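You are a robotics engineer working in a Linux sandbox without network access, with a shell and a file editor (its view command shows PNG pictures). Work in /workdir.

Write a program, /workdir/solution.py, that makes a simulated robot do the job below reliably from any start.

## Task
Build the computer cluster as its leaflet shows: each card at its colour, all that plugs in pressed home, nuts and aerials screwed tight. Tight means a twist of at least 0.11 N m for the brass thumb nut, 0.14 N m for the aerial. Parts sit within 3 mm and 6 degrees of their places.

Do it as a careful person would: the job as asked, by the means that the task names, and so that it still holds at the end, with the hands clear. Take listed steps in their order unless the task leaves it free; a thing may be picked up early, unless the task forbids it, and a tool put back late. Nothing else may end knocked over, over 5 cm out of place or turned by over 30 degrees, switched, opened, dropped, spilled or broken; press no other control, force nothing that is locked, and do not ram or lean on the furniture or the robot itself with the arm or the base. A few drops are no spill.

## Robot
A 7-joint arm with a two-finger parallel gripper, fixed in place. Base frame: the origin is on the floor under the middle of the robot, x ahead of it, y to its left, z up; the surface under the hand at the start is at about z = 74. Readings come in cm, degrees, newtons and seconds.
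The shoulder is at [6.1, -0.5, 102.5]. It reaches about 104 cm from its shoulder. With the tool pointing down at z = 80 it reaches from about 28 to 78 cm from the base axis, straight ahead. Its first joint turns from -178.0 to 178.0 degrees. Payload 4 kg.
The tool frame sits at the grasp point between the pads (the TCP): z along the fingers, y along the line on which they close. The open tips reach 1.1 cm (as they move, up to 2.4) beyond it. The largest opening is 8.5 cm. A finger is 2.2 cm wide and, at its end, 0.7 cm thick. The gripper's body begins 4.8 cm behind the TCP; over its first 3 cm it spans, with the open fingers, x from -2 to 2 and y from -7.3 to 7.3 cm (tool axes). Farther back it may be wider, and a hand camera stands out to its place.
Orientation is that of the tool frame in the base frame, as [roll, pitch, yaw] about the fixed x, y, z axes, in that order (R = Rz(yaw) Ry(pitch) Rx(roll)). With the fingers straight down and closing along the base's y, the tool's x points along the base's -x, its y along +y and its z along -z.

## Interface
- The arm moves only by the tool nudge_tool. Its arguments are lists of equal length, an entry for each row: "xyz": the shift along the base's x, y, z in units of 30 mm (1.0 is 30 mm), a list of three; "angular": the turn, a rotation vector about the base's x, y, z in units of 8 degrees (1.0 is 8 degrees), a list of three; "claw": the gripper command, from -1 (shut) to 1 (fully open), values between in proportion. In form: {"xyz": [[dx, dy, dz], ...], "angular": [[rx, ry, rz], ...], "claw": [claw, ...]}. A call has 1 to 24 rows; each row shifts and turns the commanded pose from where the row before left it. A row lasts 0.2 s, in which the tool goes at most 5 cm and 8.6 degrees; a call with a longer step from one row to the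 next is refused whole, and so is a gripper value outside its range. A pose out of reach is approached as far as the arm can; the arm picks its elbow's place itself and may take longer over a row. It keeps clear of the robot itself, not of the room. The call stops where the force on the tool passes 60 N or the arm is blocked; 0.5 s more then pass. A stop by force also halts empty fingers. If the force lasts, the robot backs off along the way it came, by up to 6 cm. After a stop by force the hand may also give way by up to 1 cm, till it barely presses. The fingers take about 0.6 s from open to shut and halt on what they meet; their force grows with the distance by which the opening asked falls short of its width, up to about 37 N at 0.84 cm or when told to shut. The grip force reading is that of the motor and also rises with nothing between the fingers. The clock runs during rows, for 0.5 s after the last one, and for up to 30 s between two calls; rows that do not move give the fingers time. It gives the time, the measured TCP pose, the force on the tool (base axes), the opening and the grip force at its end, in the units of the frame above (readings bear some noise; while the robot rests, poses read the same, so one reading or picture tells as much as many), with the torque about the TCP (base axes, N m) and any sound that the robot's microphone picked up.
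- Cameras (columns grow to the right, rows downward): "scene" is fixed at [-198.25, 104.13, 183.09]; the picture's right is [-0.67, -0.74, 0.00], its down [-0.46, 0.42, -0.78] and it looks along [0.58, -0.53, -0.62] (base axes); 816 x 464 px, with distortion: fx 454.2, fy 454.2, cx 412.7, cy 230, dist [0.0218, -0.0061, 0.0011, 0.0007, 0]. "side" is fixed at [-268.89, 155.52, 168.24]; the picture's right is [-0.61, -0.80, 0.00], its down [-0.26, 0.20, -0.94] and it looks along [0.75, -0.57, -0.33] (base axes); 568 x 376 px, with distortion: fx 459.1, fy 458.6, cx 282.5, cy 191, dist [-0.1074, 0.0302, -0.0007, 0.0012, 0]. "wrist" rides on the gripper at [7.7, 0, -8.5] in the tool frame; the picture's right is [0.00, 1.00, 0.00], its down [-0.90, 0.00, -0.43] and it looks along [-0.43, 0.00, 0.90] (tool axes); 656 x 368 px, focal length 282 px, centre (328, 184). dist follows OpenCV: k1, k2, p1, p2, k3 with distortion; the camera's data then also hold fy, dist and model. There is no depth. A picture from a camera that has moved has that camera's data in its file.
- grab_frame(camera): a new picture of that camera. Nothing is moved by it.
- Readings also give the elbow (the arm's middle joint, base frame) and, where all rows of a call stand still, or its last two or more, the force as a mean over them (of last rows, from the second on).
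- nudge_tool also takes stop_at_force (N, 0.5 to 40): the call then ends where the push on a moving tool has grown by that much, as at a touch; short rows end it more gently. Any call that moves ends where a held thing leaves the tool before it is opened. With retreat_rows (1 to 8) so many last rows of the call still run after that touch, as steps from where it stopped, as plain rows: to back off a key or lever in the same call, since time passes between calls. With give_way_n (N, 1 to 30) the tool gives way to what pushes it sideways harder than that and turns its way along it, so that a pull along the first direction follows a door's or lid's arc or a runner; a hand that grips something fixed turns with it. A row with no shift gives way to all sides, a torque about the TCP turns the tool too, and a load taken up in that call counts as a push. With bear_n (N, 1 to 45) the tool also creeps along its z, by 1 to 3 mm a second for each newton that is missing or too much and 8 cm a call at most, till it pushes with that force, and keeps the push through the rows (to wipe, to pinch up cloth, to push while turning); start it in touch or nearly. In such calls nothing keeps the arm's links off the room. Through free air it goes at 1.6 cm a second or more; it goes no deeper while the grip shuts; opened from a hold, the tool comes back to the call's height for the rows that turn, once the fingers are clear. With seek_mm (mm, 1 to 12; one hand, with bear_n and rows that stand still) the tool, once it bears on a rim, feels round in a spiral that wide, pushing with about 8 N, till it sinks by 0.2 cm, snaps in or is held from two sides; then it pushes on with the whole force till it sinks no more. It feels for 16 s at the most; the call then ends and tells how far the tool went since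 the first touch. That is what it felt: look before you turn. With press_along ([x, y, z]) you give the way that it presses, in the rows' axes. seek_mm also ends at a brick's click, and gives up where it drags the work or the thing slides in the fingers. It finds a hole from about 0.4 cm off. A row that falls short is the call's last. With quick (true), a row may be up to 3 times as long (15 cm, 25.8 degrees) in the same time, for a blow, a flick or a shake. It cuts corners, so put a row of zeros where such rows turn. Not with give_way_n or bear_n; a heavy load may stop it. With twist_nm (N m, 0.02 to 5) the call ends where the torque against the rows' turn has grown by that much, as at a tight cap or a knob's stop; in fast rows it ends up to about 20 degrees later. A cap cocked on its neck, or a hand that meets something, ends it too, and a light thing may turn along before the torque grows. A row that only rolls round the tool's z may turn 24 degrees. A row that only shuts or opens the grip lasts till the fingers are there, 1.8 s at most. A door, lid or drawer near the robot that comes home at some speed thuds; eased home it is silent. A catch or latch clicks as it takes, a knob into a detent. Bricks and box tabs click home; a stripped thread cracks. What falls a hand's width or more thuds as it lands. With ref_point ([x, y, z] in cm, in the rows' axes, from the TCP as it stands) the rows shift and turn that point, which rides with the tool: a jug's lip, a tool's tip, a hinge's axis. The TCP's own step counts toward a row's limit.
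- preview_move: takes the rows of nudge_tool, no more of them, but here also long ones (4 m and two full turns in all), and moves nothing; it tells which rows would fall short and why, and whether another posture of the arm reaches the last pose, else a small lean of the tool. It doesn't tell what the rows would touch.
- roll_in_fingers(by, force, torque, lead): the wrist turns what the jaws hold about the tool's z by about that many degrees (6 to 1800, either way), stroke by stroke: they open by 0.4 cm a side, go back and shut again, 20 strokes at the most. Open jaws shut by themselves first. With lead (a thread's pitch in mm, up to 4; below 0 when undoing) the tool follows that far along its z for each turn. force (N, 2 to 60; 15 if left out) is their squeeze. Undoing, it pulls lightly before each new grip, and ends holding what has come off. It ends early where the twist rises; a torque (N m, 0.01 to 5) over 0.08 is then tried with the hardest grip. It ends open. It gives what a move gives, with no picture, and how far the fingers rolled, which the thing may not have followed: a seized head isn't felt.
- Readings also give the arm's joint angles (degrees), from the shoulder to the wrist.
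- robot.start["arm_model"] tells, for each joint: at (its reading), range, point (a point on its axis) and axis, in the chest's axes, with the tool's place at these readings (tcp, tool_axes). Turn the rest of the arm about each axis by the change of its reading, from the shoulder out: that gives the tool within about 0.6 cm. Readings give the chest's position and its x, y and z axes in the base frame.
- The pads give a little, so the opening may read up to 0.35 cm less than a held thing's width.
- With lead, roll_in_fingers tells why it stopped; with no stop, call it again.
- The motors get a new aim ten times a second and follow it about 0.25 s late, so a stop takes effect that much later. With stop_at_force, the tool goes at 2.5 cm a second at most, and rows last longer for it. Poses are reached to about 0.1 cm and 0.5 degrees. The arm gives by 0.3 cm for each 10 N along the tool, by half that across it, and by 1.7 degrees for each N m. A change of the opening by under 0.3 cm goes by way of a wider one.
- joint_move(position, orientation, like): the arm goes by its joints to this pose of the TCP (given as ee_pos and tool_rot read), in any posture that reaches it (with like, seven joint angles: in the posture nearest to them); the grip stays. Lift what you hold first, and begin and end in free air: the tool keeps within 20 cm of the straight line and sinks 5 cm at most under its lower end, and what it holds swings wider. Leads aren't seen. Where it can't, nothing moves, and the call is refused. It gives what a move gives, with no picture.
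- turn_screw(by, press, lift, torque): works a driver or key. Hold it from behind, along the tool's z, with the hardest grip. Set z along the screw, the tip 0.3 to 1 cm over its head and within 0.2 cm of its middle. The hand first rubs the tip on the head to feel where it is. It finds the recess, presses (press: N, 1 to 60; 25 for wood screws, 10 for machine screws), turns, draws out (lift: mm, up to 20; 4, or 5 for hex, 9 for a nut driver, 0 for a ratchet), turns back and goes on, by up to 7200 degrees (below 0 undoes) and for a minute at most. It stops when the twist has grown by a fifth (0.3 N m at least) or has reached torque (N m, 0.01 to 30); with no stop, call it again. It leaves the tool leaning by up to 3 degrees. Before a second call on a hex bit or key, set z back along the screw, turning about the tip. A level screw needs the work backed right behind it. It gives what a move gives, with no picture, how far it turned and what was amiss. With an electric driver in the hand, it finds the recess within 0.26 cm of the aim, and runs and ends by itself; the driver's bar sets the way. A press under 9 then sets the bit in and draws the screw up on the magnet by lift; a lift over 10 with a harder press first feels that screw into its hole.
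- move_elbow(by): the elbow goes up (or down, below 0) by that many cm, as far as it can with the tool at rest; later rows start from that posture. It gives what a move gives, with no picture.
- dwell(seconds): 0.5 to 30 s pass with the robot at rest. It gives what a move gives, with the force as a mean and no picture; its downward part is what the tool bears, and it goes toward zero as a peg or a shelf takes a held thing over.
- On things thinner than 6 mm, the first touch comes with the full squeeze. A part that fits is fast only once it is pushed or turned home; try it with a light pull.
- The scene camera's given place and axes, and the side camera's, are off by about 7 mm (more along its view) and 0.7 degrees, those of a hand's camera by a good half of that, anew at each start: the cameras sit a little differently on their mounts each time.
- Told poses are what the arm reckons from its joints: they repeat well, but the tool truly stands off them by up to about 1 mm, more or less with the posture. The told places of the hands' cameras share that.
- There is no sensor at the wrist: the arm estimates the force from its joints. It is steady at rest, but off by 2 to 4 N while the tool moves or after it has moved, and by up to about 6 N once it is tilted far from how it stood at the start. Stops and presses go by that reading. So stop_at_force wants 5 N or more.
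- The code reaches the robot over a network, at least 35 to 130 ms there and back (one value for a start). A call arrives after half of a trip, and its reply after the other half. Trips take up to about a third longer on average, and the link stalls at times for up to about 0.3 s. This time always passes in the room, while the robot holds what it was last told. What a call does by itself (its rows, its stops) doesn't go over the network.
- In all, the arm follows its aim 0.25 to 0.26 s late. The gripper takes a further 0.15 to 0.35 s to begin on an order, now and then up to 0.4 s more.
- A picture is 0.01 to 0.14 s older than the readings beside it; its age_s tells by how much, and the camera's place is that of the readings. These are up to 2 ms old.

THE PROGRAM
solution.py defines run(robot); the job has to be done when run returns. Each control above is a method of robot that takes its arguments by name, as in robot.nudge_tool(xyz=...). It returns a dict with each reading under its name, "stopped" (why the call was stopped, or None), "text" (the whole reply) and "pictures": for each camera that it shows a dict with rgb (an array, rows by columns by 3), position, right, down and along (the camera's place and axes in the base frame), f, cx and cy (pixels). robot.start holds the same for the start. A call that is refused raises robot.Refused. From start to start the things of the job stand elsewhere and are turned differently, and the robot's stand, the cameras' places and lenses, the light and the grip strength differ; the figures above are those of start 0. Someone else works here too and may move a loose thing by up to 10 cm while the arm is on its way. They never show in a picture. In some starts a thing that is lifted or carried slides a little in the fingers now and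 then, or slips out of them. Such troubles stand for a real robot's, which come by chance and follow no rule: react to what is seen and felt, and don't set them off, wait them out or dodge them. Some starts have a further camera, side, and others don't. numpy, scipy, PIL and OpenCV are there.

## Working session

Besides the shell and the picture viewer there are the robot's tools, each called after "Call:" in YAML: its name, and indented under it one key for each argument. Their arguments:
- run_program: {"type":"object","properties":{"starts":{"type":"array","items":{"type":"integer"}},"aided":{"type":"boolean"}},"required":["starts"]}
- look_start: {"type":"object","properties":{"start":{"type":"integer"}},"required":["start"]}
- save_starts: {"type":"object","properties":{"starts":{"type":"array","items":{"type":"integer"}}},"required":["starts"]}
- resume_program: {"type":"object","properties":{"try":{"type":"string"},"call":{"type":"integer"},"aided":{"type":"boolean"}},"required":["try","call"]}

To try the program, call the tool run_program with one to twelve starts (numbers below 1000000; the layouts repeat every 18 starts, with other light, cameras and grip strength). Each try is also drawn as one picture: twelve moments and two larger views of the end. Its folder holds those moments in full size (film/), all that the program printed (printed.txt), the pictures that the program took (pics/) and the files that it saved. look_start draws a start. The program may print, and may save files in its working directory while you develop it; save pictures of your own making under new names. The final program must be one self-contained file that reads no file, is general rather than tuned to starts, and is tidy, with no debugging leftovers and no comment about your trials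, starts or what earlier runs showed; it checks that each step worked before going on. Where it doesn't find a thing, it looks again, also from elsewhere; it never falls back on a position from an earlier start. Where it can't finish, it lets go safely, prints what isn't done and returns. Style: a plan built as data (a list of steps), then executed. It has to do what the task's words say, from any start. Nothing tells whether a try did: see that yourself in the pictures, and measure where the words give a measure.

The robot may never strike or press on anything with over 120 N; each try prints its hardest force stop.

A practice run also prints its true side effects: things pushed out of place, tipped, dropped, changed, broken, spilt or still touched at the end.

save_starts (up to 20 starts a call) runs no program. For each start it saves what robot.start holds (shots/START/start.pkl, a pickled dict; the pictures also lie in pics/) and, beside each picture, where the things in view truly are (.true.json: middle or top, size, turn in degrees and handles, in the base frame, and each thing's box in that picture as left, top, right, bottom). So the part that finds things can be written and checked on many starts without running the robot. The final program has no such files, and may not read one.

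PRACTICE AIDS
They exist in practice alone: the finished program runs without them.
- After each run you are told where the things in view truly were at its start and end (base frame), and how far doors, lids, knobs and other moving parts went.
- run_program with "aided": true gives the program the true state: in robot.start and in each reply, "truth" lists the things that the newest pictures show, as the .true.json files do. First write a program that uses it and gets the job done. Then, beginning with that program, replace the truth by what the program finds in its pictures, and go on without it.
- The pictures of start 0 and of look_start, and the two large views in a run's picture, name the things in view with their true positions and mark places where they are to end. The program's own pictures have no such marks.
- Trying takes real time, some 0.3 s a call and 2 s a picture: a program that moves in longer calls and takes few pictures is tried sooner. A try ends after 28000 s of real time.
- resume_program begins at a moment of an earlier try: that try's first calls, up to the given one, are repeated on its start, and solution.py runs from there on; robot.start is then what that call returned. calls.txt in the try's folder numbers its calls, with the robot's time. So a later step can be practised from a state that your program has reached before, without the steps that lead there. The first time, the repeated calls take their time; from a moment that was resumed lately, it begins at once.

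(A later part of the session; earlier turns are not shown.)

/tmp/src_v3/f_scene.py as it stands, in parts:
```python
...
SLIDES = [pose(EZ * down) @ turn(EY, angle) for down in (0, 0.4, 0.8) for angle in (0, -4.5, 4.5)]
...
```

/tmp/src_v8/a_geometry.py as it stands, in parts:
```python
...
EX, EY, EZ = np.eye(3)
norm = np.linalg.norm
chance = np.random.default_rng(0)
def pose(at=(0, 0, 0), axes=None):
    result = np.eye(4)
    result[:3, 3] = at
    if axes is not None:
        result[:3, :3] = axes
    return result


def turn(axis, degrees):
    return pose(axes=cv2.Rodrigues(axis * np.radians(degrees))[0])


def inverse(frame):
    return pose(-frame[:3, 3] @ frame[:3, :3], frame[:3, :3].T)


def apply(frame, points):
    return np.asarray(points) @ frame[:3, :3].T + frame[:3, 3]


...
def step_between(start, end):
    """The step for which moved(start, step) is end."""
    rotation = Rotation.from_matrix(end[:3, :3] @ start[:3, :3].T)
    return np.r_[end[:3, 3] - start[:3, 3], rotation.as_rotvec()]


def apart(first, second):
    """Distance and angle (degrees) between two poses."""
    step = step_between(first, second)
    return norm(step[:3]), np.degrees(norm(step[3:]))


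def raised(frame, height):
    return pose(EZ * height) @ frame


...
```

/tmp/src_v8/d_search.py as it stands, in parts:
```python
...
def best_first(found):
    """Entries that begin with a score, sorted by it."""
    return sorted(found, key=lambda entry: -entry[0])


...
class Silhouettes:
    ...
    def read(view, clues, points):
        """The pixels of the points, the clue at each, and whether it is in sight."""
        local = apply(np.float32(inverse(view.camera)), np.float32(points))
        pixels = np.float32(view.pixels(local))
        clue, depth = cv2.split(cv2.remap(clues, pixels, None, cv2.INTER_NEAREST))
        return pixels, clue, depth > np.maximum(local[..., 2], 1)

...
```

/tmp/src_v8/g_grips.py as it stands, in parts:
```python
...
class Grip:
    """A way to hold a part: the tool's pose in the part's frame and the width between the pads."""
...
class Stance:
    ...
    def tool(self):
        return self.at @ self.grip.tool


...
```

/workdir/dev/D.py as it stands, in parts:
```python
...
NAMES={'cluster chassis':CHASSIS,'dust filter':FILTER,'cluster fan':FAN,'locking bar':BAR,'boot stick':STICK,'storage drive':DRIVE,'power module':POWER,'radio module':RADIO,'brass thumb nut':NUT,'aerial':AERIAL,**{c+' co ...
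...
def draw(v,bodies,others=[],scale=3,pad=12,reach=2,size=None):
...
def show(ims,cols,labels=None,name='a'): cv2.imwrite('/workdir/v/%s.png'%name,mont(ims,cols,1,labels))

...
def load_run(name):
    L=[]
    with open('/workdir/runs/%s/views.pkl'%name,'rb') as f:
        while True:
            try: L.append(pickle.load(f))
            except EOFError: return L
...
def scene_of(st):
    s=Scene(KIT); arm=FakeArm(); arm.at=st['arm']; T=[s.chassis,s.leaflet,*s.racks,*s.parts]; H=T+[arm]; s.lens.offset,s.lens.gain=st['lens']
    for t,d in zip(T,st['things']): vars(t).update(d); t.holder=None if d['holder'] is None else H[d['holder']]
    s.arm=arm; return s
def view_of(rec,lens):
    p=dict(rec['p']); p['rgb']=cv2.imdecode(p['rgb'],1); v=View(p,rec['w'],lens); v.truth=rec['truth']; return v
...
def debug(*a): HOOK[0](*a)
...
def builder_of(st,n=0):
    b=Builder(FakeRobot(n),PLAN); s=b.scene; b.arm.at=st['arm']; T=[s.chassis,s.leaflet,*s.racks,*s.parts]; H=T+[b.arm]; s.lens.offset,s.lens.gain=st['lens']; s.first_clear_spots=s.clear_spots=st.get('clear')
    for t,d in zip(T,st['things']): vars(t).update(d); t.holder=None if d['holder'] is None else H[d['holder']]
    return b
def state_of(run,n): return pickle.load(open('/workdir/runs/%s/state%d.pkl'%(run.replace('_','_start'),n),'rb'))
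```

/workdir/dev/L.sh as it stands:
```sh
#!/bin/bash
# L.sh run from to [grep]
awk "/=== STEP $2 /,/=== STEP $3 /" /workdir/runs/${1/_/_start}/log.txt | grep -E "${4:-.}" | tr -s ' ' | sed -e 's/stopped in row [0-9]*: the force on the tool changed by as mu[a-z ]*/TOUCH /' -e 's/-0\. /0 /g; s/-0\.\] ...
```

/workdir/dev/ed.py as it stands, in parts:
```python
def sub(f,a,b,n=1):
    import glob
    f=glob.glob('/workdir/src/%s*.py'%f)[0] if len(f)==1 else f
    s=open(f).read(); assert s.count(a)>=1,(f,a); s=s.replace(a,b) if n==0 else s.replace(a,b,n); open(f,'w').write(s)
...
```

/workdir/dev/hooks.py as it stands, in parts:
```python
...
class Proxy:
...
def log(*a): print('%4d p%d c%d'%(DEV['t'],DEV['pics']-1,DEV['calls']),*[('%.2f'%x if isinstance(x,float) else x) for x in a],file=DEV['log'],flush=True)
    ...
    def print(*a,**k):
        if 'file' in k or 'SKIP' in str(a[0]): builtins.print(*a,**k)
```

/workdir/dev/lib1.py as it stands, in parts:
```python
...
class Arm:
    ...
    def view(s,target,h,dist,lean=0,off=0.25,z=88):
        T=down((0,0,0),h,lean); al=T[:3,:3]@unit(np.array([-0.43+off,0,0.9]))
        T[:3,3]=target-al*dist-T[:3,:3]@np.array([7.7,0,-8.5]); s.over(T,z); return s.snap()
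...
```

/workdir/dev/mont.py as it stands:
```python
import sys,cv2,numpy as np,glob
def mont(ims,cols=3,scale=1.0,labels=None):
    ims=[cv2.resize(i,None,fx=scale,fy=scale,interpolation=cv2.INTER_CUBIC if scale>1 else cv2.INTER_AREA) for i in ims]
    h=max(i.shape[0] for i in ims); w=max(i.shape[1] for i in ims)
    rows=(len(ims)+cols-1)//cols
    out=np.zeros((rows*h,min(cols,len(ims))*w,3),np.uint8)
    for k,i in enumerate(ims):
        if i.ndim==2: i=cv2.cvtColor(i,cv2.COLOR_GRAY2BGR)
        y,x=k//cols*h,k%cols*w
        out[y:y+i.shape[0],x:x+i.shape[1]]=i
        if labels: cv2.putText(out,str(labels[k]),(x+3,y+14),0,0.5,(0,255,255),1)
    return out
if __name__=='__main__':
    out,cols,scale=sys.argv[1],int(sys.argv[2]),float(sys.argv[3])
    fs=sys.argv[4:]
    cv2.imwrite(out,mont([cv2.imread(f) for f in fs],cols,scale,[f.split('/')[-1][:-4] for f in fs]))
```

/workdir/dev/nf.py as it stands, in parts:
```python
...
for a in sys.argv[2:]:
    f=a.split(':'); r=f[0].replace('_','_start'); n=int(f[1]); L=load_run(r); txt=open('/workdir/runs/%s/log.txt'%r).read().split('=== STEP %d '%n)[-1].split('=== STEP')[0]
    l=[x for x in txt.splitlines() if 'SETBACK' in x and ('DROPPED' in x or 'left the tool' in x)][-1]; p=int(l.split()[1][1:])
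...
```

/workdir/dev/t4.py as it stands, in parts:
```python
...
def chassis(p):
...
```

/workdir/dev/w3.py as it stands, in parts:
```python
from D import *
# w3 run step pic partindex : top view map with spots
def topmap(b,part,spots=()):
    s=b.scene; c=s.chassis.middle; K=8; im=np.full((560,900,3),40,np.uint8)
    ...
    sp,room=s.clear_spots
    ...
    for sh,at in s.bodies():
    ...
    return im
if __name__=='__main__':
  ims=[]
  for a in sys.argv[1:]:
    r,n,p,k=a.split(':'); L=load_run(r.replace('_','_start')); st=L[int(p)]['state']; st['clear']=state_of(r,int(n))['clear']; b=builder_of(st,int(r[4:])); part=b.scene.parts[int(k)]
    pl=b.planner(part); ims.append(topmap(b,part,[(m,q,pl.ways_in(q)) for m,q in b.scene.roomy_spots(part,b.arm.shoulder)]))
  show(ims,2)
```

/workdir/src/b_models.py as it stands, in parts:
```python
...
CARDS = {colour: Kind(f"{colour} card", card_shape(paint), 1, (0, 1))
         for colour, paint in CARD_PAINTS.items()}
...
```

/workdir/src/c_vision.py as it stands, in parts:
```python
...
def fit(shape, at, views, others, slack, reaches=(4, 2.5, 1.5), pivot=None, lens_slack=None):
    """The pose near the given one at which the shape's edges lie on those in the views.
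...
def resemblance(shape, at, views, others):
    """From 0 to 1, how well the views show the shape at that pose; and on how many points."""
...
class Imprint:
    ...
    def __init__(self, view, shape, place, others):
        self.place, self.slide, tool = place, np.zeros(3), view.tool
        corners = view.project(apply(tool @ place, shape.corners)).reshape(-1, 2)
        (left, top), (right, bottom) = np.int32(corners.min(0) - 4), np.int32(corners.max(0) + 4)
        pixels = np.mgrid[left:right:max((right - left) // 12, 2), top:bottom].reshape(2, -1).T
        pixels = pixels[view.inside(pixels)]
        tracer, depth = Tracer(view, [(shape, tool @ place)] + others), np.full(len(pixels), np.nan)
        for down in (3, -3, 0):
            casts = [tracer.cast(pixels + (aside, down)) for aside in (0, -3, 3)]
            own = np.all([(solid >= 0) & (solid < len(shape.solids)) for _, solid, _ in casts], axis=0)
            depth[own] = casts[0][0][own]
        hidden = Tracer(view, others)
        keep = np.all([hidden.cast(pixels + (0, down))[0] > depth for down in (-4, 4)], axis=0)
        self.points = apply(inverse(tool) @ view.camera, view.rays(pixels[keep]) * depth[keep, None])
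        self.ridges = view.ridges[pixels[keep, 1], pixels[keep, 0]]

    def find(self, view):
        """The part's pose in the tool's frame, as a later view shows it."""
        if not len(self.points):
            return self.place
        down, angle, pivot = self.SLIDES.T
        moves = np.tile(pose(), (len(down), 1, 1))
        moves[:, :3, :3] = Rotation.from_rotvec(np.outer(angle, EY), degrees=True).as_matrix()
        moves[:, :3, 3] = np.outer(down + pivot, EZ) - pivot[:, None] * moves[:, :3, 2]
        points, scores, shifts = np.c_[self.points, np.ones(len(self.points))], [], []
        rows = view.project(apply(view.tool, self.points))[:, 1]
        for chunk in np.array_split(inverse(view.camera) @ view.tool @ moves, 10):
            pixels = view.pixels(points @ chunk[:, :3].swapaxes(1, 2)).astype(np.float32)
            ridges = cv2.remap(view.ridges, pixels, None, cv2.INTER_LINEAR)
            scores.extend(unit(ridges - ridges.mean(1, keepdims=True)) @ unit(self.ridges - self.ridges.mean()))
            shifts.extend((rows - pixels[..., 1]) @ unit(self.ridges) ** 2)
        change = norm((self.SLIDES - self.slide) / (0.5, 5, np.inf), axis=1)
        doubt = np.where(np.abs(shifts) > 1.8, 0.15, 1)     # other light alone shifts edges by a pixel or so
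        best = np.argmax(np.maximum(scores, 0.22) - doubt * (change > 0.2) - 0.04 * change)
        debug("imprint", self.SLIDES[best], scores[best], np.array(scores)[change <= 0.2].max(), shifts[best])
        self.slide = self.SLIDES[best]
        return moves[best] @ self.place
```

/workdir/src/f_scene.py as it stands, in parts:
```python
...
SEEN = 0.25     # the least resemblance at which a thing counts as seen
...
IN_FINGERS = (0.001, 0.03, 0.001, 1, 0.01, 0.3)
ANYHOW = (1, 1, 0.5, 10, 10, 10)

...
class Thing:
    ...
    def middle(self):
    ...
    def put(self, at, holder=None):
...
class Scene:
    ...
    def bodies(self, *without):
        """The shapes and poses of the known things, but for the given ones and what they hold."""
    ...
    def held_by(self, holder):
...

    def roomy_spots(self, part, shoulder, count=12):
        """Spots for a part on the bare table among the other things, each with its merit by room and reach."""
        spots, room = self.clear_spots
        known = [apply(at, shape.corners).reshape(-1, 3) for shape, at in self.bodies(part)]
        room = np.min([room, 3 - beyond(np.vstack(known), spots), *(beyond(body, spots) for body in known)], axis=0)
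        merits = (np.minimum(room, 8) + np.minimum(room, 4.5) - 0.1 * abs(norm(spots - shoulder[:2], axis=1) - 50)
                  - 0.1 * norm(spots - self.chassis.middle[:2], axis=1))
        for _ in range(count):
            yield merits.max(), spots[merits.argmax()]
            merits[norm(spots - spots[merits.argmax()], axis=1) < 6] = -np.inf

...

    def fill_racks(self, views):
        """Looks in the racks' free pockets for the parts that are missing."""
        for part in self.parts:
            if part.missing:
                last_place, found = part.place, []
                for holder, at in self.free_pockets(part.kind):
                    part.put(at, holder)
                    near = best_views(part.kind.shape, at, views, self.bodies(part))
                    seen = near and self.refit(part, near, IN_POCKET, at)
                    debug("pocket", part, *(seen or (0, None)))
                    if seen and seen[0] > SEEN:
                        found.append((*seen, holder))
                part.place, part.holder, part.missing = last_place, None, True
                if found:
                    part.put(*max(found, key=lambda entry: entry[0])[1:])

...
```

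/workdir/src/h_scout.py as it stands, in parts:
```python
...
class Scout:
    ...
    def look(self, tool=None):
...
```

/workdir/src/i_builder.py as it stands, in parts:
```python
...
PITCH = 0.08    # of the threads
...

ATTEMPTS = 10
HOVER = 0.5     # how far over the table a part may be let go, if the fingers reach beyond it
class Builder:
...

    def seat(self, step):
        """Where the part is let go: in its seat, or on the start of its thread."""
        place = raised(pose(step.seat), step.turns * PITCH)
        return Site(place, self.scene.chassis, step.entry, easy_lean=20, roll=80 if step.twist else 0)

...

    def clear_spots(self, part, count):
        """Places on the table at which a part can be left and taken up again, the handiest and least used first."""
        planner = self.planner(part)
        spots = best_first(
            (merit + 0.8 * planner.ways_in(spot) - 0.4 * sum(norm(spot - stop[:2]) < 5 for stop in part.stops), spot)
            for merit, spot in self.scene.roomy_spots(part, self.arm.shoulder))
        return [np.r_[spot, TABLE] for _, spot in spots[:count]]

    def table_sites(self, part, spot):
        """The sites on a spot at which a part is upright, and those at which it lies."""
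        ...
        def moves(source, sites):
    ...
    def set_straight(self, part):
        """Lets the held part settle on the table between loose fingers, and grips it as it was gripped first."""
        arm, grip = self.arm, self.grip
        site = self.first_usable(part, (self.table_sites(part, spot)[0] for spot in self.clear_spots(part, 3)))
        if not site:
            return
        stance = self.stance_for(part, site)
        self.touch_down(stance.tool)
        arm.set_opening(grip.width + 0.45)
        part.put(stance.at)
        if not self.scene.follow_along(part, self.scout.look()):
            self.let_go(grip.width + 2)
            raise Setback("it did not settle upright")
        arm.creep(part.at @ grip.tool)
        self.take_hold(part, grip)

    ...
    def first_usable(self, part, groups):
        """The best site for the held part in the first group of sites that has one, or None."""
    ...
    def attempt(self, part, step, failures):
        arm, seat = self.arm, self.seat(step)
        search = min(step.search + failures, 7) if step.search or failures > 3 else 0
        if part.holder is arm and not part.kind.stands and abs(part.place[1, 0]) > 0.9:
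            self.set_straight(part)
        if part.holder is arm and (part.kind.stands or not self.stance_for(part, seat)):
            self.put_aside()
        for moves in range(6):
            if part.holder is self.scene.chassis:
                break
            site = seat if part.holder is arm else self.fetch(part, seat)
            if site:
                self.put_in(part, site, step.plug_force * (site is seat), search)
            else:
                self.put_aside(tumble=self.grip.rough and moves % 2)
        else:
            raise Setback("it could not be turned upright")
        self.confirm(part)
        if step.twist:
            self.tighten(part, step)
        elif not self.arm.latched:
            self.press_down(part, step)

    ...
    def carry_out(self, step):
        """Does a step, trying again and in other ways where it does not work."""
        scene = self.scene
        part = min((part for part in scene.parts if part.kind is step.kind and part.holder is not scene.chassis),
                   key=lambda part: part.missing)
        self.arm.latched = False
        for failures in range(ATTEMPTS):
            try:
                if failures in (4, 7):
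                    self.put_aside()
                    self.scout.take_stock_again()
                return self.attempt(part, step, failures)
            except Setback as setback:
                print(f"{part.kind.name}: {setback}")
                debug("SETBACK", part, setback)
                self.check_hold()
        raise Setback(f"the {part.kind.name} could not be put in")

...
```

View /workdir/v/a.png

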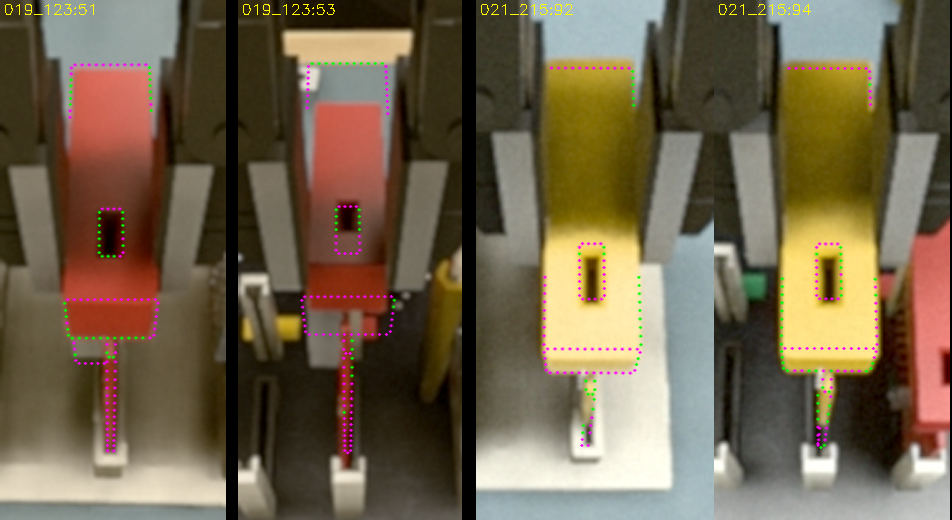

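```bash
cd /workdir/dev; cat > x3.py <<'E'
from D import *
import re
def wide(s,part,view):
    shape,others=part.kind.shape,s.bodies(part); pads=view.tool@pose(1.7*EZ); found=[]
    for down,angle in itertools.product((0,0.7,1.4),(-16,-8,0,8,16)):
        start=pads@pose(EZ*down)@turn(EY,angle)@inverse(pads)@part.at
        at=fit(shape,start,[view],others,(0.3,0.03,0.4,1,5,0.3),(8,5,3,2,1.5),pads)
        found.append((resemblance(shape,at,[view],others)[0],at))
    return max(found,key=lambda e:e[0])
def case(R,r,p):
    rec=R[p]; st=R[p+1]['state'] if p+1<len(R) else rec['state']; s=scene_of(rec['state']); v=view_of(rec,s.lens); s.arm.at=v.tool
    h=s.held_by(s.arm)
    if not h: return
    part=h[0]; shape,others=part.kind.shape,s.bodies(part); pads=v.tool@pose(1.7*EZ)
    base=max(resemblance(shape,fit(shape,pads@turn(EX,k)@inverse(pads)@part.at,[v],others,IN_FINGERS,pivot=pads),[v],others)[0] for k in (0,-2,2))
    t0=time.time(); sc,at=wide(s,part,v)
    T=[t for t in rec['truth'] if NAMES.get(t['name']) is part.kind]
    if not T: return
    t=min(T,key=lambda t:norm(part.middle-t['centre']))
    tl=lambda a: np.degrees(np.arccos(min(1,a[2,2])))
    print(r,p,part.kind.name,'base %.2f wide %.2f x%.2f'%(base,sc,sc/max(base,1e-3)),'err %.2f -> %.2f'%(norm(part.middle-t['centre']),norm(apply(at,shape.middle)-t['centre'])),'tilt %.0f -> %.0f / %d'%(tl(part.at),tl(at),t['tilt']),'turn %.1f'%apart(at,part.at)[1],'%.1fs'%(time.time()-t0),flush=True)
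if __name__=='__main__':
  for a in sys.argv[1:]:
    r,*ps=a.split(':'); R=load_run(r.replace('_','_start'))
    if not ps:
        ps=[m.group(1) for m in re.finditer(r' p(\d+) c\d+ before (?:\w+ card|drive|dust filter|boot stick)',open('/workdir/runs/%s/log.txt'%r.replace('_','_start')).read())][:9]
    else: ps=ps[0].split(',')
    for p in ps: case(R,r,int(p))
E
python x3.py 019_123:52,53 021_215:92,93,94 016_24:69,70,72 019_126:64,65; python x3.py 021_215 021_202 021_207 019_120
```

```text
019_123 52 red card base 0.20 wide 0.40 x1.97 err 1.43 -> 1.57 tilt 0 -> 16 / 13 turn 15.8 0.3s
019_123 53 red card base 0.24 wide 0.38 x1.58 err 1.39 -> 1.52 tilt 0 -> 16 / 12 turn 16.4 0.3s
021_215 92 yellow card base 0.20 wide 0.33 x1.67 err 0.30 -> 0.26 tilt 3 -> 8 / 8 turn 7.4 0.3s
021_215 93 yellow card base 0.31 wide 0.48 x1.58 err 0.34 -> 0.08 tilt 0 -> 6 / 7 turn 6.2 0.3s
021_215 94 yellow card base 0.34 wide 0.52 x1.51 err 0.28 -> 0.04 tilt 0 -> 5 / 6 turn 5.1 0.3s
016_24 69 blue card base 0.12 wide 0.44 x3.60 err 1.94 -> 0.11 tilt 0 -> 26 / 27 turn 26.1 0.3s
016_24 70 blue card base 0.28 wide 0.52 x1.87 err 1.59 -> 0.14 tilt 0 -> 19 / 19 turn 18.6 0.3s
016_24 72 blue card base 0.34 wide 0.42 x1.22 err 2.39 -> 1.09 tilt 0 -> 18 / 31 turn 17.4 0.3s
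019_126 64 red card base 0.40 wide 0.48 x1.21 err 0.39 -> 0.10 tilt 0 -> 2 / 2 turn 2.0 0.3s
019_126 65 red card base 0.40 wide 0.47 x1.19 err 0.42 -> 0.17 tilt 0 -> 1 / 0 turn 0.7 0.3s
021_215 31 dust filter base 0.58 wide 0.63 x1.08 err 0.11 -> 0.17 tilt 0 -> 1 / 0 turn 1.1 0.3s
021_215 50 drive base 0.53 wide 0.68 x1.28 err 0.14 -> 0.18 tilt 0 -> 1 / 1 turn 0.9 0.2s
021_215 55 drive base 0.53 wide 0.64 x1.20 err 0.11 -> 0.21 tilt 0 -> 1 / 1 turn 0.8 0.2s
021_215 60 red card base 0.44 wide 0.51 x1.17 err 0.13 -> 0.15 tilt 0 -> 1 / 0 turn 0.7 0.3s
021_215 65 yellow card base 0.42 wide 0.52 x1.22 err 0.07 -> 0.09 tilt 0 -> 1 / 0 turn 0.8 0.3s
021_215 69 yellow card base 0.51 wide 0.52 x1.03 err 0.08 -> 0.11 tilt 0 -> 1 / 1 turn 0.7 0.3s
021_215 73 yellow card base 0.49 wide 0.54 x1.09 err 0.09 -> 0.08 tilt 0 -> 1 / 1 turn 0.7 0.3s
021_215 77 yellow card base 0.44 wide 0.53 x1.18 err 0.06 -> 0.09 tilt 0 -> 1 / 1 turn 0.6 0.3s
021_215 79 yellow card base 0.35 wide 0.44 x1.26 err 0.10 -> 0.44 tilt 3 -> 4 / 4 turn 3.1 0.2s
021_202 31 dust filter base 0.62 wide 0.69 x1.11 err 0.12 -> 0.18 tilt 0 -> 0 / 0 turn 0.5 0.2s
021_202 43 drive base 0.50 wide 0.60 x1.19 err 0.14 -> 1.31 tilt 0 -> 11 / 1 turn 11.2 0.2s
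021_202 48 drive base 0.58 wide 0.65 x1.12 err 0.18 -> 0.23 tilt 0 -> 0 / 0 turn 0.2 0.2s
021_202 53 red card base 0.49 wide 0.60 x1.22 err 0.11 -> 0.15 tilt 0 -> 1 / 0 turn 0.4 0.3s
021_202 58 yellow card base 0.66 wide 0.71 x1.08 err 0.14 -> 0.15 tilt 0 -> 0 / 1 turn 0.3 0.3s
021_202 63 green card base 0.54 wide 0.61 x1.13 err 0.06 -> 0.19 tilt 0 -> 2 / 1 turn 1.3 0.3s
021_202 68 blue card base 0.58 wide 0.62 x1.08 err 0.09 -> 0.17 tilt 0 -> 1 / 1 turn 0.8 0.3s
021_202 94 boot stick base 0.20 wide 0.36 x1.86 err 0.16 -> 1.67 tilt 0 -> 22 / 1 turn 21.7 0.2s
021_202 99 boot stick base 0.17 wide 0.45 x2.66 err 0.21 -> 1.75 tilt 0 -> 25 / 1 turn 24.6 0.2s
021_207 31 dust filter base 0.70 wide 0.73 x1.05 err 0.15 -> 0.21 tilt 0 -> 0 / 1 turn 0.2 0.3s
021_207 43 drive base 0.78 wide 0.82 x1.05 err 0.14 -> 0.18 tilt 0 -> 1 / 0 turn 0.7 0.2s
021_207 48 drive base 0.71 wide 0.76 x1.08 err 0.16 -> 0.60 tilt 0 -> 4 / 1 turn 3.5 0.2s
021_207 53 red card base 0.57 wide 0.63 x1.11 err 0.16 -> 0.12 tilt 0 -> 0 / 0 turn 0.4 0.3s
021_207 58 yellow card base 0.25 wide 0.33 x1.33 err 0.14 -> 0.12 tilt 0 -> 1 / 0 turn 0.7 0.3s
021_207 63 green card base 0.50 wide 0.52 x1.05 err 0.12 -> 0.07 tilt 0 -> 1 / 0 turn 1.0 0.3s
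021_207 68 blue card base 0.57 wide 0.61 x1.08 err 0.07 -> 0.15 tilt 1 -> 1 / 1 turn 0.8 0.3s
021_207 94 boot stick base 0.13 wide 0.23 x1.69 err 0.14 -> 1.61 tilt 1 -> 25 / 0 turn 24.5 0.2s
021_207 99 boot stick base 0.11 wide 0.25 x2.30 err 0.11 -> 1.73 tilt 0 -> 24 / 1 turn 23.8 0.2s
019_120 33 dust filter base 0.64 wide 0.68 x1.07 err 0.17 -> 0.17 tilt 0 -> 0 / 0 turn 0.5 0.2s
019_120 45 drive base 0.69 wide 0.74 x1.06 err 0.09 -> 0.09 tilt 0 -> 0 / 0 turn 0.5 0.2s
019_120 50 drive base 0.67 wide 0.72 x1.08 err 0.14 -> 0.29 tilt 0 -> 3 / 1 turn 3.1 0.2s
019_120 55 red card base 0.52 wide 0.59 x1.14 err 0.21 -> 0.17 tilt 0 -> 1 / 1 turn 0.6 0.3s
019_120 60 yellow card base 0.61 wide 0.64 x1.05 err 0.16 -> 0.13 tilt 0 -> 0 / 0 turn 0.4 0.3s
019_120 65 green card base 0.48 wide 0.56 x1.17 err 0.11 -> 0.16 tilt 0 -> 0 / 1 turn 0.2 0.3s
019_120 70 blue card base 0.53 wide 0.59 x1.12 err 0.11 -> 0.11 tilt 0 -> 0 / 0 turn 0.5 0.3s
019_120 96 boot stick base 0.21 wide 0.26 x1.26 err 0.10 -> 1.67 tilt 0 -> 16 / 0 turn 16.2 0.2s
019_120 101 boot stick base 0.14 wide 0.27 x1.98 err 0.11 -> 1.60 tilt 0 -> 25 / 0 turn 24.4 0.2s
```

```bash
cd /workdir/dev; sed -i 's/itertools.product((0,0.7,1.4),(-16,-8,0,8,16))/itertools.product(np.arange(0,2,.45),range(-30,31,5))/' x3.py; python x3.py 019_123:52,53 021_215:92,93,94 016_24:69,70,72 019_126:64,65; sed -i 's/(?:\\w+ card|drive|dust filter|boot stick)/(?:\\w+ card)/' x3.py;  python x3.py 021_215 021_202 021_207 019_120 021_204 021_205 021_208 021_213 021_217 021_218 021_219 019_118 019_119 019_121 019_122 019_124 019_125 > /tmp/x3.txt; wc -l /tmp/x3.txt; awk '$(NF-1)>1.5' /tmp/x3.txt
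```

```text
019_123 52 red card base 0.20 wide 0.39 x1.96 err 1.43 -> 1.61 tilt 0 -> 16 / 13 turn 15.9 1.1s
019_123 53 red card base 0.24 wide 0.38 x1.56 err 1.39 -> 1.55 tilt 0 -> 16 / 12 turn 16.5 1.1s
021_215 92 yellow card base 0.20 wide 0.32 x1.63 err 0.30 -> 0.41 tilt 3 -> 10 / 8 turn 8.7 1.1s
021_215 93 yellow card base 0.31 wide 0.49 x1.60 err 0.34 -> 0.20 tilt 0 -> 7 / 7 turn 7.4 1.1s
021_215 94 yellow card base 0.34 wide 0.52 x1.51 err 0.28 -> 0.04 tilt 0 -> 5 / 6 turn 5.1 1.2s
016_24 69 blue card base 0.12 wide 0.47 x3.91 err 1.94 -> 0.05 tilt 0 -> 28 / 27 turn 27.9 1.1s
016_24 70 blue card base 0.28 wide 0.52 x1.87 err 1.59 -> 0.13 tilt 0 -> 19 / 19 turn 18.8 1.2s
016_24 72 blue card base 0.34 wide 0.50 x1.44 err 2.39 -> 0.21 tilt 0 -> 29 / 31 turn 28.6 1.2s
019_126 64 red card base 0.40 wide 0.48 x1.21 err 0.39 -> 0.12 tilt 0 -> 2 / 2 turn 2.0 1.2s
019_126 65 red card base 0.40 wide 0.47 x1.19 err 0.42 -> 0.18 tilt 0 -> 1 / 0 turn 0.6 1.3s
76 /tmp/x3.txt
021_215 79 yellow card base 0.35 wide 0.44 x1.27 err 0.10 -> 0.49 tilt 3 -> 4 / 4 turn 3.5 1.0s
021_215 94 yellow card base 0.34 wide 0.52 x1.51 err 0.28 -> 0.04 tilt 0 -> 5 / 6 turn 5.1 1.2s
019_118 70 blue card base 0.45 wide 0.62 x1.39 err 0.16 -> 0.18 tilt 0 -> 2 / 1 turn 1.7 1.4s
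019_121 89 green card base 0.40 wide 0.46 x1.15 err 0.12 -> 0.18 tilt 84 -> 94 / 85 turn 9.3 1.1s
019_121 96 green card base 0.39 wide 0.51 x1.28 err 0.08 -> 0.16 tilt 84 -> 93 / 84 turn 8.6 1.1s
019_121 103 green card base 0.46 wide 0.52 x1.13 err 0.11 -> 0.21 tilt 84 -> 92 / 84 turn 8.6 1.1s
019_121 110 green card base 0.43 wide 0.49 x1.13 err 0.14 -> 0.16 tilt 84 -> 93 / 85 turn 9.2 1.1s
019_121 117 green card base 0.44 wide 0.52 x1.17 err 0.15 -> 0.17 tilt 84 -> 93 / 85 turn 8.8 1.1s
019_121 124 green card base 0.37 wide 0.48 x1.30 err 0.16 -> 0.23 tilt 84 -> 93 / 85 turn 8.7 1.1s
019_121 131 green card base 0.33 wide 0.49 x1.50 err 0.13 -> 0.13 tilt 84 -> 92 / 85 turn 8.4 1.1s
019_124 60 yellow card base 0.32 wide 0.36 x1.11 err 0.11 -> 0.20 tilt 0 -> 2 / 0 turn 1.7 1.1s
```

```bash
cd /workdir/dev; cat > x4.py <<'E'
from x3 import *
R=load_run('019_start123'); rec=R[52]; s=scene_of(rec['state']); v=view_of(rec,s.lens); s.arm.at=v.tool; part=s.held_by(s.arm)[0]
t=[t for t in rec['truth'] if NAMES.get(t['name']) is part.kind][0]; shape,others=part.kind.shape,s.bodies(part)
sc,at=wide(s,part,v); T=inverse(v.tool)
print(apply(T,part.middle),apply(T@at,shape.middle),apply(T,np.array(t['centre'])),np.degrees(step_between(T@part.at,T@at)[3:]))
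ims=[draw(v,[(shape,at)],others,pad=28,size=(400,520))]
for a in (-13,13):
    q=pose(t['centre'])@pose((0,0,0),v.tool[:3,:3])@turn(EY,a)@pose((0,0,0),(T@part.at)[:3,:3])@pose(-shape.middle)
    q=fit(shape,q,[v],others,(0.3,0.03,0.4,1,5,0.3),(8,5,3,2,1.5),v.tool@pose(1.7*EZ)); print(a,resemblance(shape,q,[v],others),apply(T@q,shape.middle))
    ims.append(draw(v,[(shape,q)],others,pad=28,size=(400,520)))
show(ims,3)
E
python x4.py
```

```text
[-0.995  0.04   5.391] [-0.201  0.126  5.699] [-1.424  0.098  6.751] [-1.07  15.858 -0.125]
-13 (np.float64(0.22181767096774574), 104) [-1.664  0.106  6.492]
13 (np.float64(0.4972322975607155), 159) [-1.382  0.12   6.846]
```

View /workdir/v/a.png

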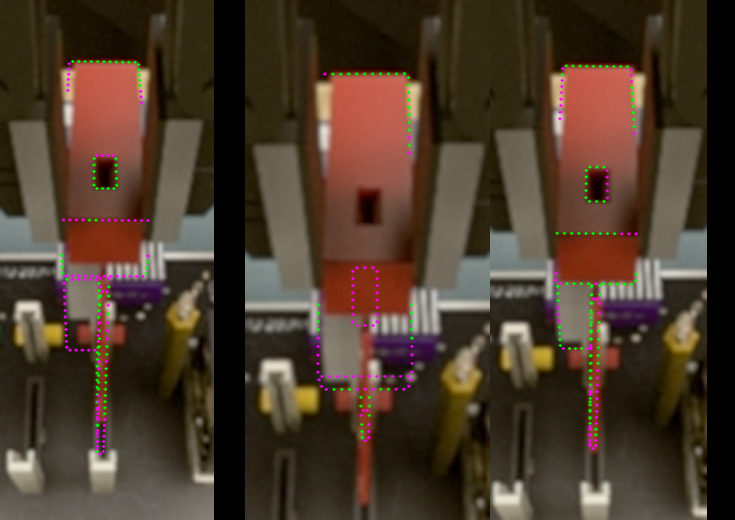

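```bash
cd /workdir/dev; ./L.sh 021_218 0 1 | cut -c1-165 | head -50
```

```text
 52 p13 === STEP 0 power module real 136 cpu 24 mem 248
 52 p13 reach [0. 0. 0. 0. 0. 0.]
 52 p13 === STEP 0 power module real 136 cpu 24 mem 248
 77 p15 inspect power module .41 at [52.65 11.94 75.27] [0. 1. 0] d [0 0 0] [0 0 0] ERR [-.05 .14 -.03] yaw0 tilt90/90 [.4 .41]
 77 p15 ink power module 70.19
 77 p15 plan power module cost 5.64 w5.0 grip [0. -.35 1.31] lean45 roll33 open6.8 c1.67 | lean45 roll-92 open6.8 c1.77 [0. 0. 1.] [43.75 24.27]
 83 p16 follow power module .45 d [.08 -.06 0.] [0. 0 -.3] ERR [.03 .09 -.03] yaw0 tilt90/90
 89 p16 ! nudge_tool - TOUCH [51.79, 11.14, 78.46] [.5, -.8, 1.9] 6.89
 89 p16 SETBACK power module TOUCH ; the commanded pose now lies on the row's line, as far along as the tool got
 89 p16 plan power module cost 5.64 w5.0 grip [0. -.35 1.31] lean45 roll33 open6.8 c1.67 | lean45 roll-92 open6.8 c1.77 [0. 0. 1.] [43.75 24.27]
 96 p17 follow power module .00 d [.84 -.22 0.] [0. 0. -1.1] ERR [-1.35 5.5 -.03] yaw-5 tilt90/90
 104 p19 inspect power module .40 at [54.82 6.37 75.27] [0 1. 0] d [0. -.01 0.] [0 0 .1] ERR [-.08 .17 -.03] yaw1 tilt90/90 [.01 0. .4]
 104 p19 ink power module -13.36
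 104 p19 SETBACK power module it was not where it had been seen
 104 p19 plan power module cost 5.66 w5.0 grip [0. -.35 1.31] lean45 roll50 open6.8 c1.69 | lean45 roll-92 open6.8 c1.77 [0. 0. 1.] [43.75 24.27]
 111 p20 follow power module .47 d [.11 -.06 0.] [0 0. -.6] ERR [-.01 .11 -.03] yaw0 tilt90/90
 120 p20 gripped power module 5.00 5.21
 130 p22 imprint [0. -.9 1.] .66 .66 .27
 130 p22 held power module .46 d [-.03 .01 .02] [-.3 -.9 0.] ERR [0 .08 .1] yaw0 tilt1/1
 135 p23 imprint [0. -.9 1.] .62 .62 .27
 135 p23 held power module .46 d [0 -.01 0] [.2 0. 0] ERR [.02 .11 .03] yaw-0 tilt0/1
 138 p23 before power module [-.01 -.12 1.68] ERR [.05 .15 .05] yaw-0 tilt0/1
 154 p26 inspect power module .35 at [43.74 24.17 75.67] [0 0. 1.] d [0. 0 0] [0 0 0] ERR [.04 .17 -.03] yaw-0 tilt0/0 [.35 .35]
 154 p26 ink power module 552.59
 154 p26 plan power module cost 2.41 w2.5 grip [0. 0. 1.66] lean0 roll-33 open4.3 c0.01 | lean0 roll86 open3.0 c1.09 goal [40.19 39.26]
 163 p27 follow power module .37 d [.04 -.01 0.] [0 0 -.2] ERR [.07 .16 -.03] yaw-1 tilt0/0
 171 p27 gripped power module 2.54 2.60
 178 p29 imprint [0. .3 0.] .85 .85 .07
 178 p29 held power module .50 d [.02 -.03 0.] [.3 .3 -.1] ERR [-.1 .14 -.03] yaw0 tilt0/1
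 178 p29 follow chassis .71 d [-.03 0. .01] [0. 0. 0] ERR [-.08 .17 -.02] yaw0 tilt0/0
 183 p30 imprint [0. .3 0.] .86 .86 .07
 183 p30 held power module .42 d [0 .02 0] [-.3 0 .1] ERR [-.09 .15 .02] yaw0 tilt0/0
 183 p30 follow chassis .67 d [.01 0 .02] [0. 0. 0] ERR [-.08 .17 0] yaw0 tilt0/0
 184 p30 before power module [-.04 0 1.45] ERR [-.07 .15 -.04] yaw-0 tilt0/0
 186 p30 seek power module [0 .02 .54] TOUCH - - F [-.2, .2, -.7] w 2.60 j7 56.40 ERR [-.03 .17 .05] yaw-0 tilt0/0
 198 p30 seek power module [.01 .02 .07] it sank and bears again, or is held from t snap [.02, -.03, -.44] F [-.9, -.9, 1.7] w 2.60 j7 56.70 ERR [-.12 .17 -.02] yaw-
 205 p31 follow chassis .68 d [-.02 0. -.01] [0 0 0.] ERR [-.09 .17 -.01] yaw0 tilt0/0
 205 p31 confirm power module .55 d [-.01 -.01 .03] [0. -.4 .1] ERR [-.16 .17 -.06] yaw0 tilt0/0
 205 p31 === STEP 1 radio module real 276 cpu 40 mem 287
```

```bash
cd /workdir/dev; cp -r ../src /tmp/src_v9; cat > e20.py <<'E'
from ed import *
sub('c',"""        self.place, self.slide, tool = place, np.zeros(3), view.tool
""","""        self.first_place, self.place, self.slide, tool = place, place, np.zeros(3), view.tool
""")
sub('c',"""        self.slide = self.SLIDES[best]
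        return moves[best] @ self.place
""","""        if change[best] > 0.2:
            self.slide, self.place = self.SLIDES[best], moves[best] @ self.first_place
        return self.place
""")
sub('f',"""ANYHOW =""","""ADRIFT = (0.3, 0.03, 0.4, 1, 5, 0.3)
ANYHOW =""")
sub('f',"""    def fill_racks(self, views):""","""    def search_fingers(self, part, view):
        \"\"\"Takes a held part to have turned far between the pads, if the view shows it clearly better so.\"\"\"
        shape, others, pads = part.kind.shape, self.bodies(part), view.tool @ pose(1.7 * EZ)
        found = [(1.35 * resemblance(shape, part.at, [view], others)[0], part.at)]
        for x, z, angle in itertools.product((-1, 0, 1), (0, 0.7, 1.4), range(-30, 31, 6)):
            start = pads @ pose((x, 0, z)) @ turn(EY, angle) @ inverse(pads) @ part.at
            at = fit(shape, start, [view], others, ADRIFT, (8, 5, 3, 2, 1.5), pads)
            found.append((resemblance(shape, at, [view], others)[0], at))
        score, at = best_first(found)[0]
        debug("held", part, score, at, "WIDE", found[0][0])
        if score > SEEN and apart(at, part.at)[1] > 3:
            part.put(at, part.holder)

    def fill_racks(self, views):""")
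sub('f',"""    def roomy_spots(self, part, shoulder, count=12):
        \"\"\"Spots for a part on the bare table among the other things, each with its merit by room and reach.\"\"\"
        spots, room = self.clear_spots
""","""    def roomy_spots(self, part, shoulder, brink, count=12):
        \"\"\"Spots for a part on the bare table, each with its merit by room, reach and being off the table's brink.\"\"\"
        spots, room = self.clear_spots
        risk = np.maximum(brink - room, 0)
""")
sub('f',"""                  - 0.1 * norm(spots - self.chassis.middle[:2], axis=1))""","""                  - 0.1 * norm(spots - self.chassis.middle[:2], axis=1) - risk)""")
sub('i',"""    def clear_spots(self, part, count):""","""    def clear_spots(self, part, count, brink=0):""")
sub('i',"""roomy_spots(part, self.arm.shoulder))""","""roomy_spots(part, self.arm.shoulder, brink))""")
sub('i',"""        site = self.first_usable(part, (self.table_sites(part, spot)[0] for spot in self.clear_spots(part, 3)))
""","""        if part.kind in CARDS.values():
            self.scene.search_fingers(part, self.scout.look())
        spots = self.clear_spots(part, 5, brink=part.kind.shape.high[2] + 4)
        site = self.first_usable(part, (self.table_sites(part, spot)[0] for spot in spots))
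""")
sub('i',"""    def seat(self, step):
        \"\"\"Where the part is let go: in its seat, or on the start of its thread.\"\"\"
        place = raised(pose(step.seat), step.turns * PITCH)
""","""    def seat(self, step, stray):
        \"\"\"Where the part is let go: in its seat or on the start of its thread, with the aim astray by about so much.\"\"\"
        place = pose(step.seat + np.r_[chance.uniform(-stray, stray, 2), step.turns * PITCH])
""")
sub('i',"""        arm, seat = self.arm, self.seat(step)
        search = min(step.search + failures, 7) if step.search or failures > 3 else 0
""","""        search = min(step.search + failures, 7) if step.search or failures > 5 else 0
        arm, seat = self.arm, self.seat(step, 0.15 if failures > 1 and not search else 0)
""")
sub('i',"ATTEMPTS = 10","ATTEMPTS = 12")
sub('i',"if failures in (4, 7):","if failures in (4, 8):")
E
grep -q search_fingers ../src/f_scene.py || python e20.py; grep -n "chance" ../src/a_geometry.py; sed -i 's/roomy_spots(part,b.arm.shoulder)/roomy_spots(part,b.arm.shoulder,int(os.environ.get("BRINK",0)))/' w3.py; grep -ln "\.seat(" *.py; sed -i 's/b\.seat(\([A-Za-z_]*\(\[[a-z]*\]\)\?\))/b.seat(\1,0)/g' u31.py w7.py; grep -n "\.seat(" u31.py w7.py
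cat > x5.py <<'E'
from D import *
import re
# which spot would set_straight use, per layout
for r in sys.argv[1:]:
    R=load_run(r.replace('_','_start')); log=open('/workdir/runs/%s/log.txt'%r.replace('_','_start')).read(); out=[]
    for name,n in (('dust filter',2),('red card',6),('blue card',9),('boot stick',13)):
        m=re.search(r' p(\d+) c\d+ before %s'%name,log)
        if not m: continue
        st=R[int(m.group(1))]['state']; st['clear']=state_of(r,0)['clear']; b=builder_of(st,int(r[4:])); part=b.scene.held_by(b.arm)[0]
        b.arm.opening=R[int(m.group(1))]['w']; b.grip=Grip(inverse(part.place),b.arm.opening)
        spots=b.clear_spots(part,5,brink=part.kind.shape.high[2]+4); site=b.first_usable(part,(b.table_sites(part,s)[0] for s in spots))
        d=site and site.at[:3,3]-b.scene.chassis.middle
        out.append('%s %s'%(name[:4],site and '(%.0f,%.0f)'%(d@U,d@V)))
    print(r,int(r[4:])%18,*out,flush=True)
E
python x5.py 019_118 019_119 019_120 019_121 019_122 019_123 019_124 019_125 019_126 019_127 021_218 021_219 021_202 021_204 021_205 021_207 018_113 018_116
```

```text
24:chance = np.random.default_rng(0)
175:        points = np.einsum("nc,nck->nk", chance.dirichlet([0.9] * 3, count), triangles[which])
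e1.py
e2.py
e20.py
u13.py
u31.py
w7.py
u31.py:10:        c=b.planner(part).best(Site(part.at),b.seat(step,0))
w7.py:8:    s=b.scene; step=PLAN[n]; part=[p for p in s.parts if p.kind is step.kind and p.holder is not s.chassis][0]; k=part.kind; goal=b.seat(step,0)
019_118 10 dust (22,-4) red  (22,-4) blue (22,-4) boot (7,-14)
019_119 11 dust (12,18) red  (6,17) blue (6,17) boot (6,17)
019_120 12 dust (-3,15) red  (-3,15) blue (-3,15) boot (-2,15)
019_121 13 dust (-23,-5) red  (-23,-5) blue (-29,-5) boot (-29,-5)
019_122 14 dust (-0,16) red  (-0,16) blue (0,16) boot (-0,16)
019_123 15 dust (-23,-5) red  (-23,-5) blue (-29,-5) boot (-29,-5)
019_124 16 dust (21,-4) red  (21,-4) blue (21,-4) boot (11,-14)
019_125 17 dust (1,16) red  (1,16) blue (1,16) boot (9,17)
019_126 0 dust (-11,-14) red  (-11,-13) blue (-11,-13) boot (-14,-14)
019_127 1 dust (2,16) red  (21,-4) blue (21,-4) boot (-23,-5)
021_218 2 dust (-0,16) red  (-23,-5) blue (-23,-5) boot (-23,-5)
021_219 3 dust (-23,-5) red  (21,-4) blue (21,-4) boot (21,-4)
021_202 4 dust (-29,-5) red  (-29,-5) blue (-29,-5) boot (-23,-5)
021_204 6 dust (-11,14) red  (-11,14) blue (-11,14) boot (-11,14)
021_205 7 dust (21,-4) red  (21,-4) blue (21,-4) boot (11,-14)
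021_207 9 dust (7,17) red  (7,17) blue (7,17) boot (7,17)
018_113 5 dust (-22,-5) red  (21,-4) blue (-29,-5) boot None
018_116 8 dust (-23,-5) red  None blue (-29,-5) boot None
```

```bash
cd /workdir/dev; sed -i 's/self.clear_spots(part, 5, brink=/self.clear_spots(part, 12, brink=/' ../src/i_builder.py; sed -i 's/clear_spots(part,5,/clear_spots(part,12,/' x5.py; python x5.py 018_113 018_116; cd ..; rm -rf runs/01[0-8]_*/pics runs/00*/pics; python build.py
```

```text
018_113 5 dust (-22,-5) red  (21,-4) blue (-29,-5) boot None
018_116 8 dust (-23,-5) red  None blue (-29,-5) boot None
2358 lines
```

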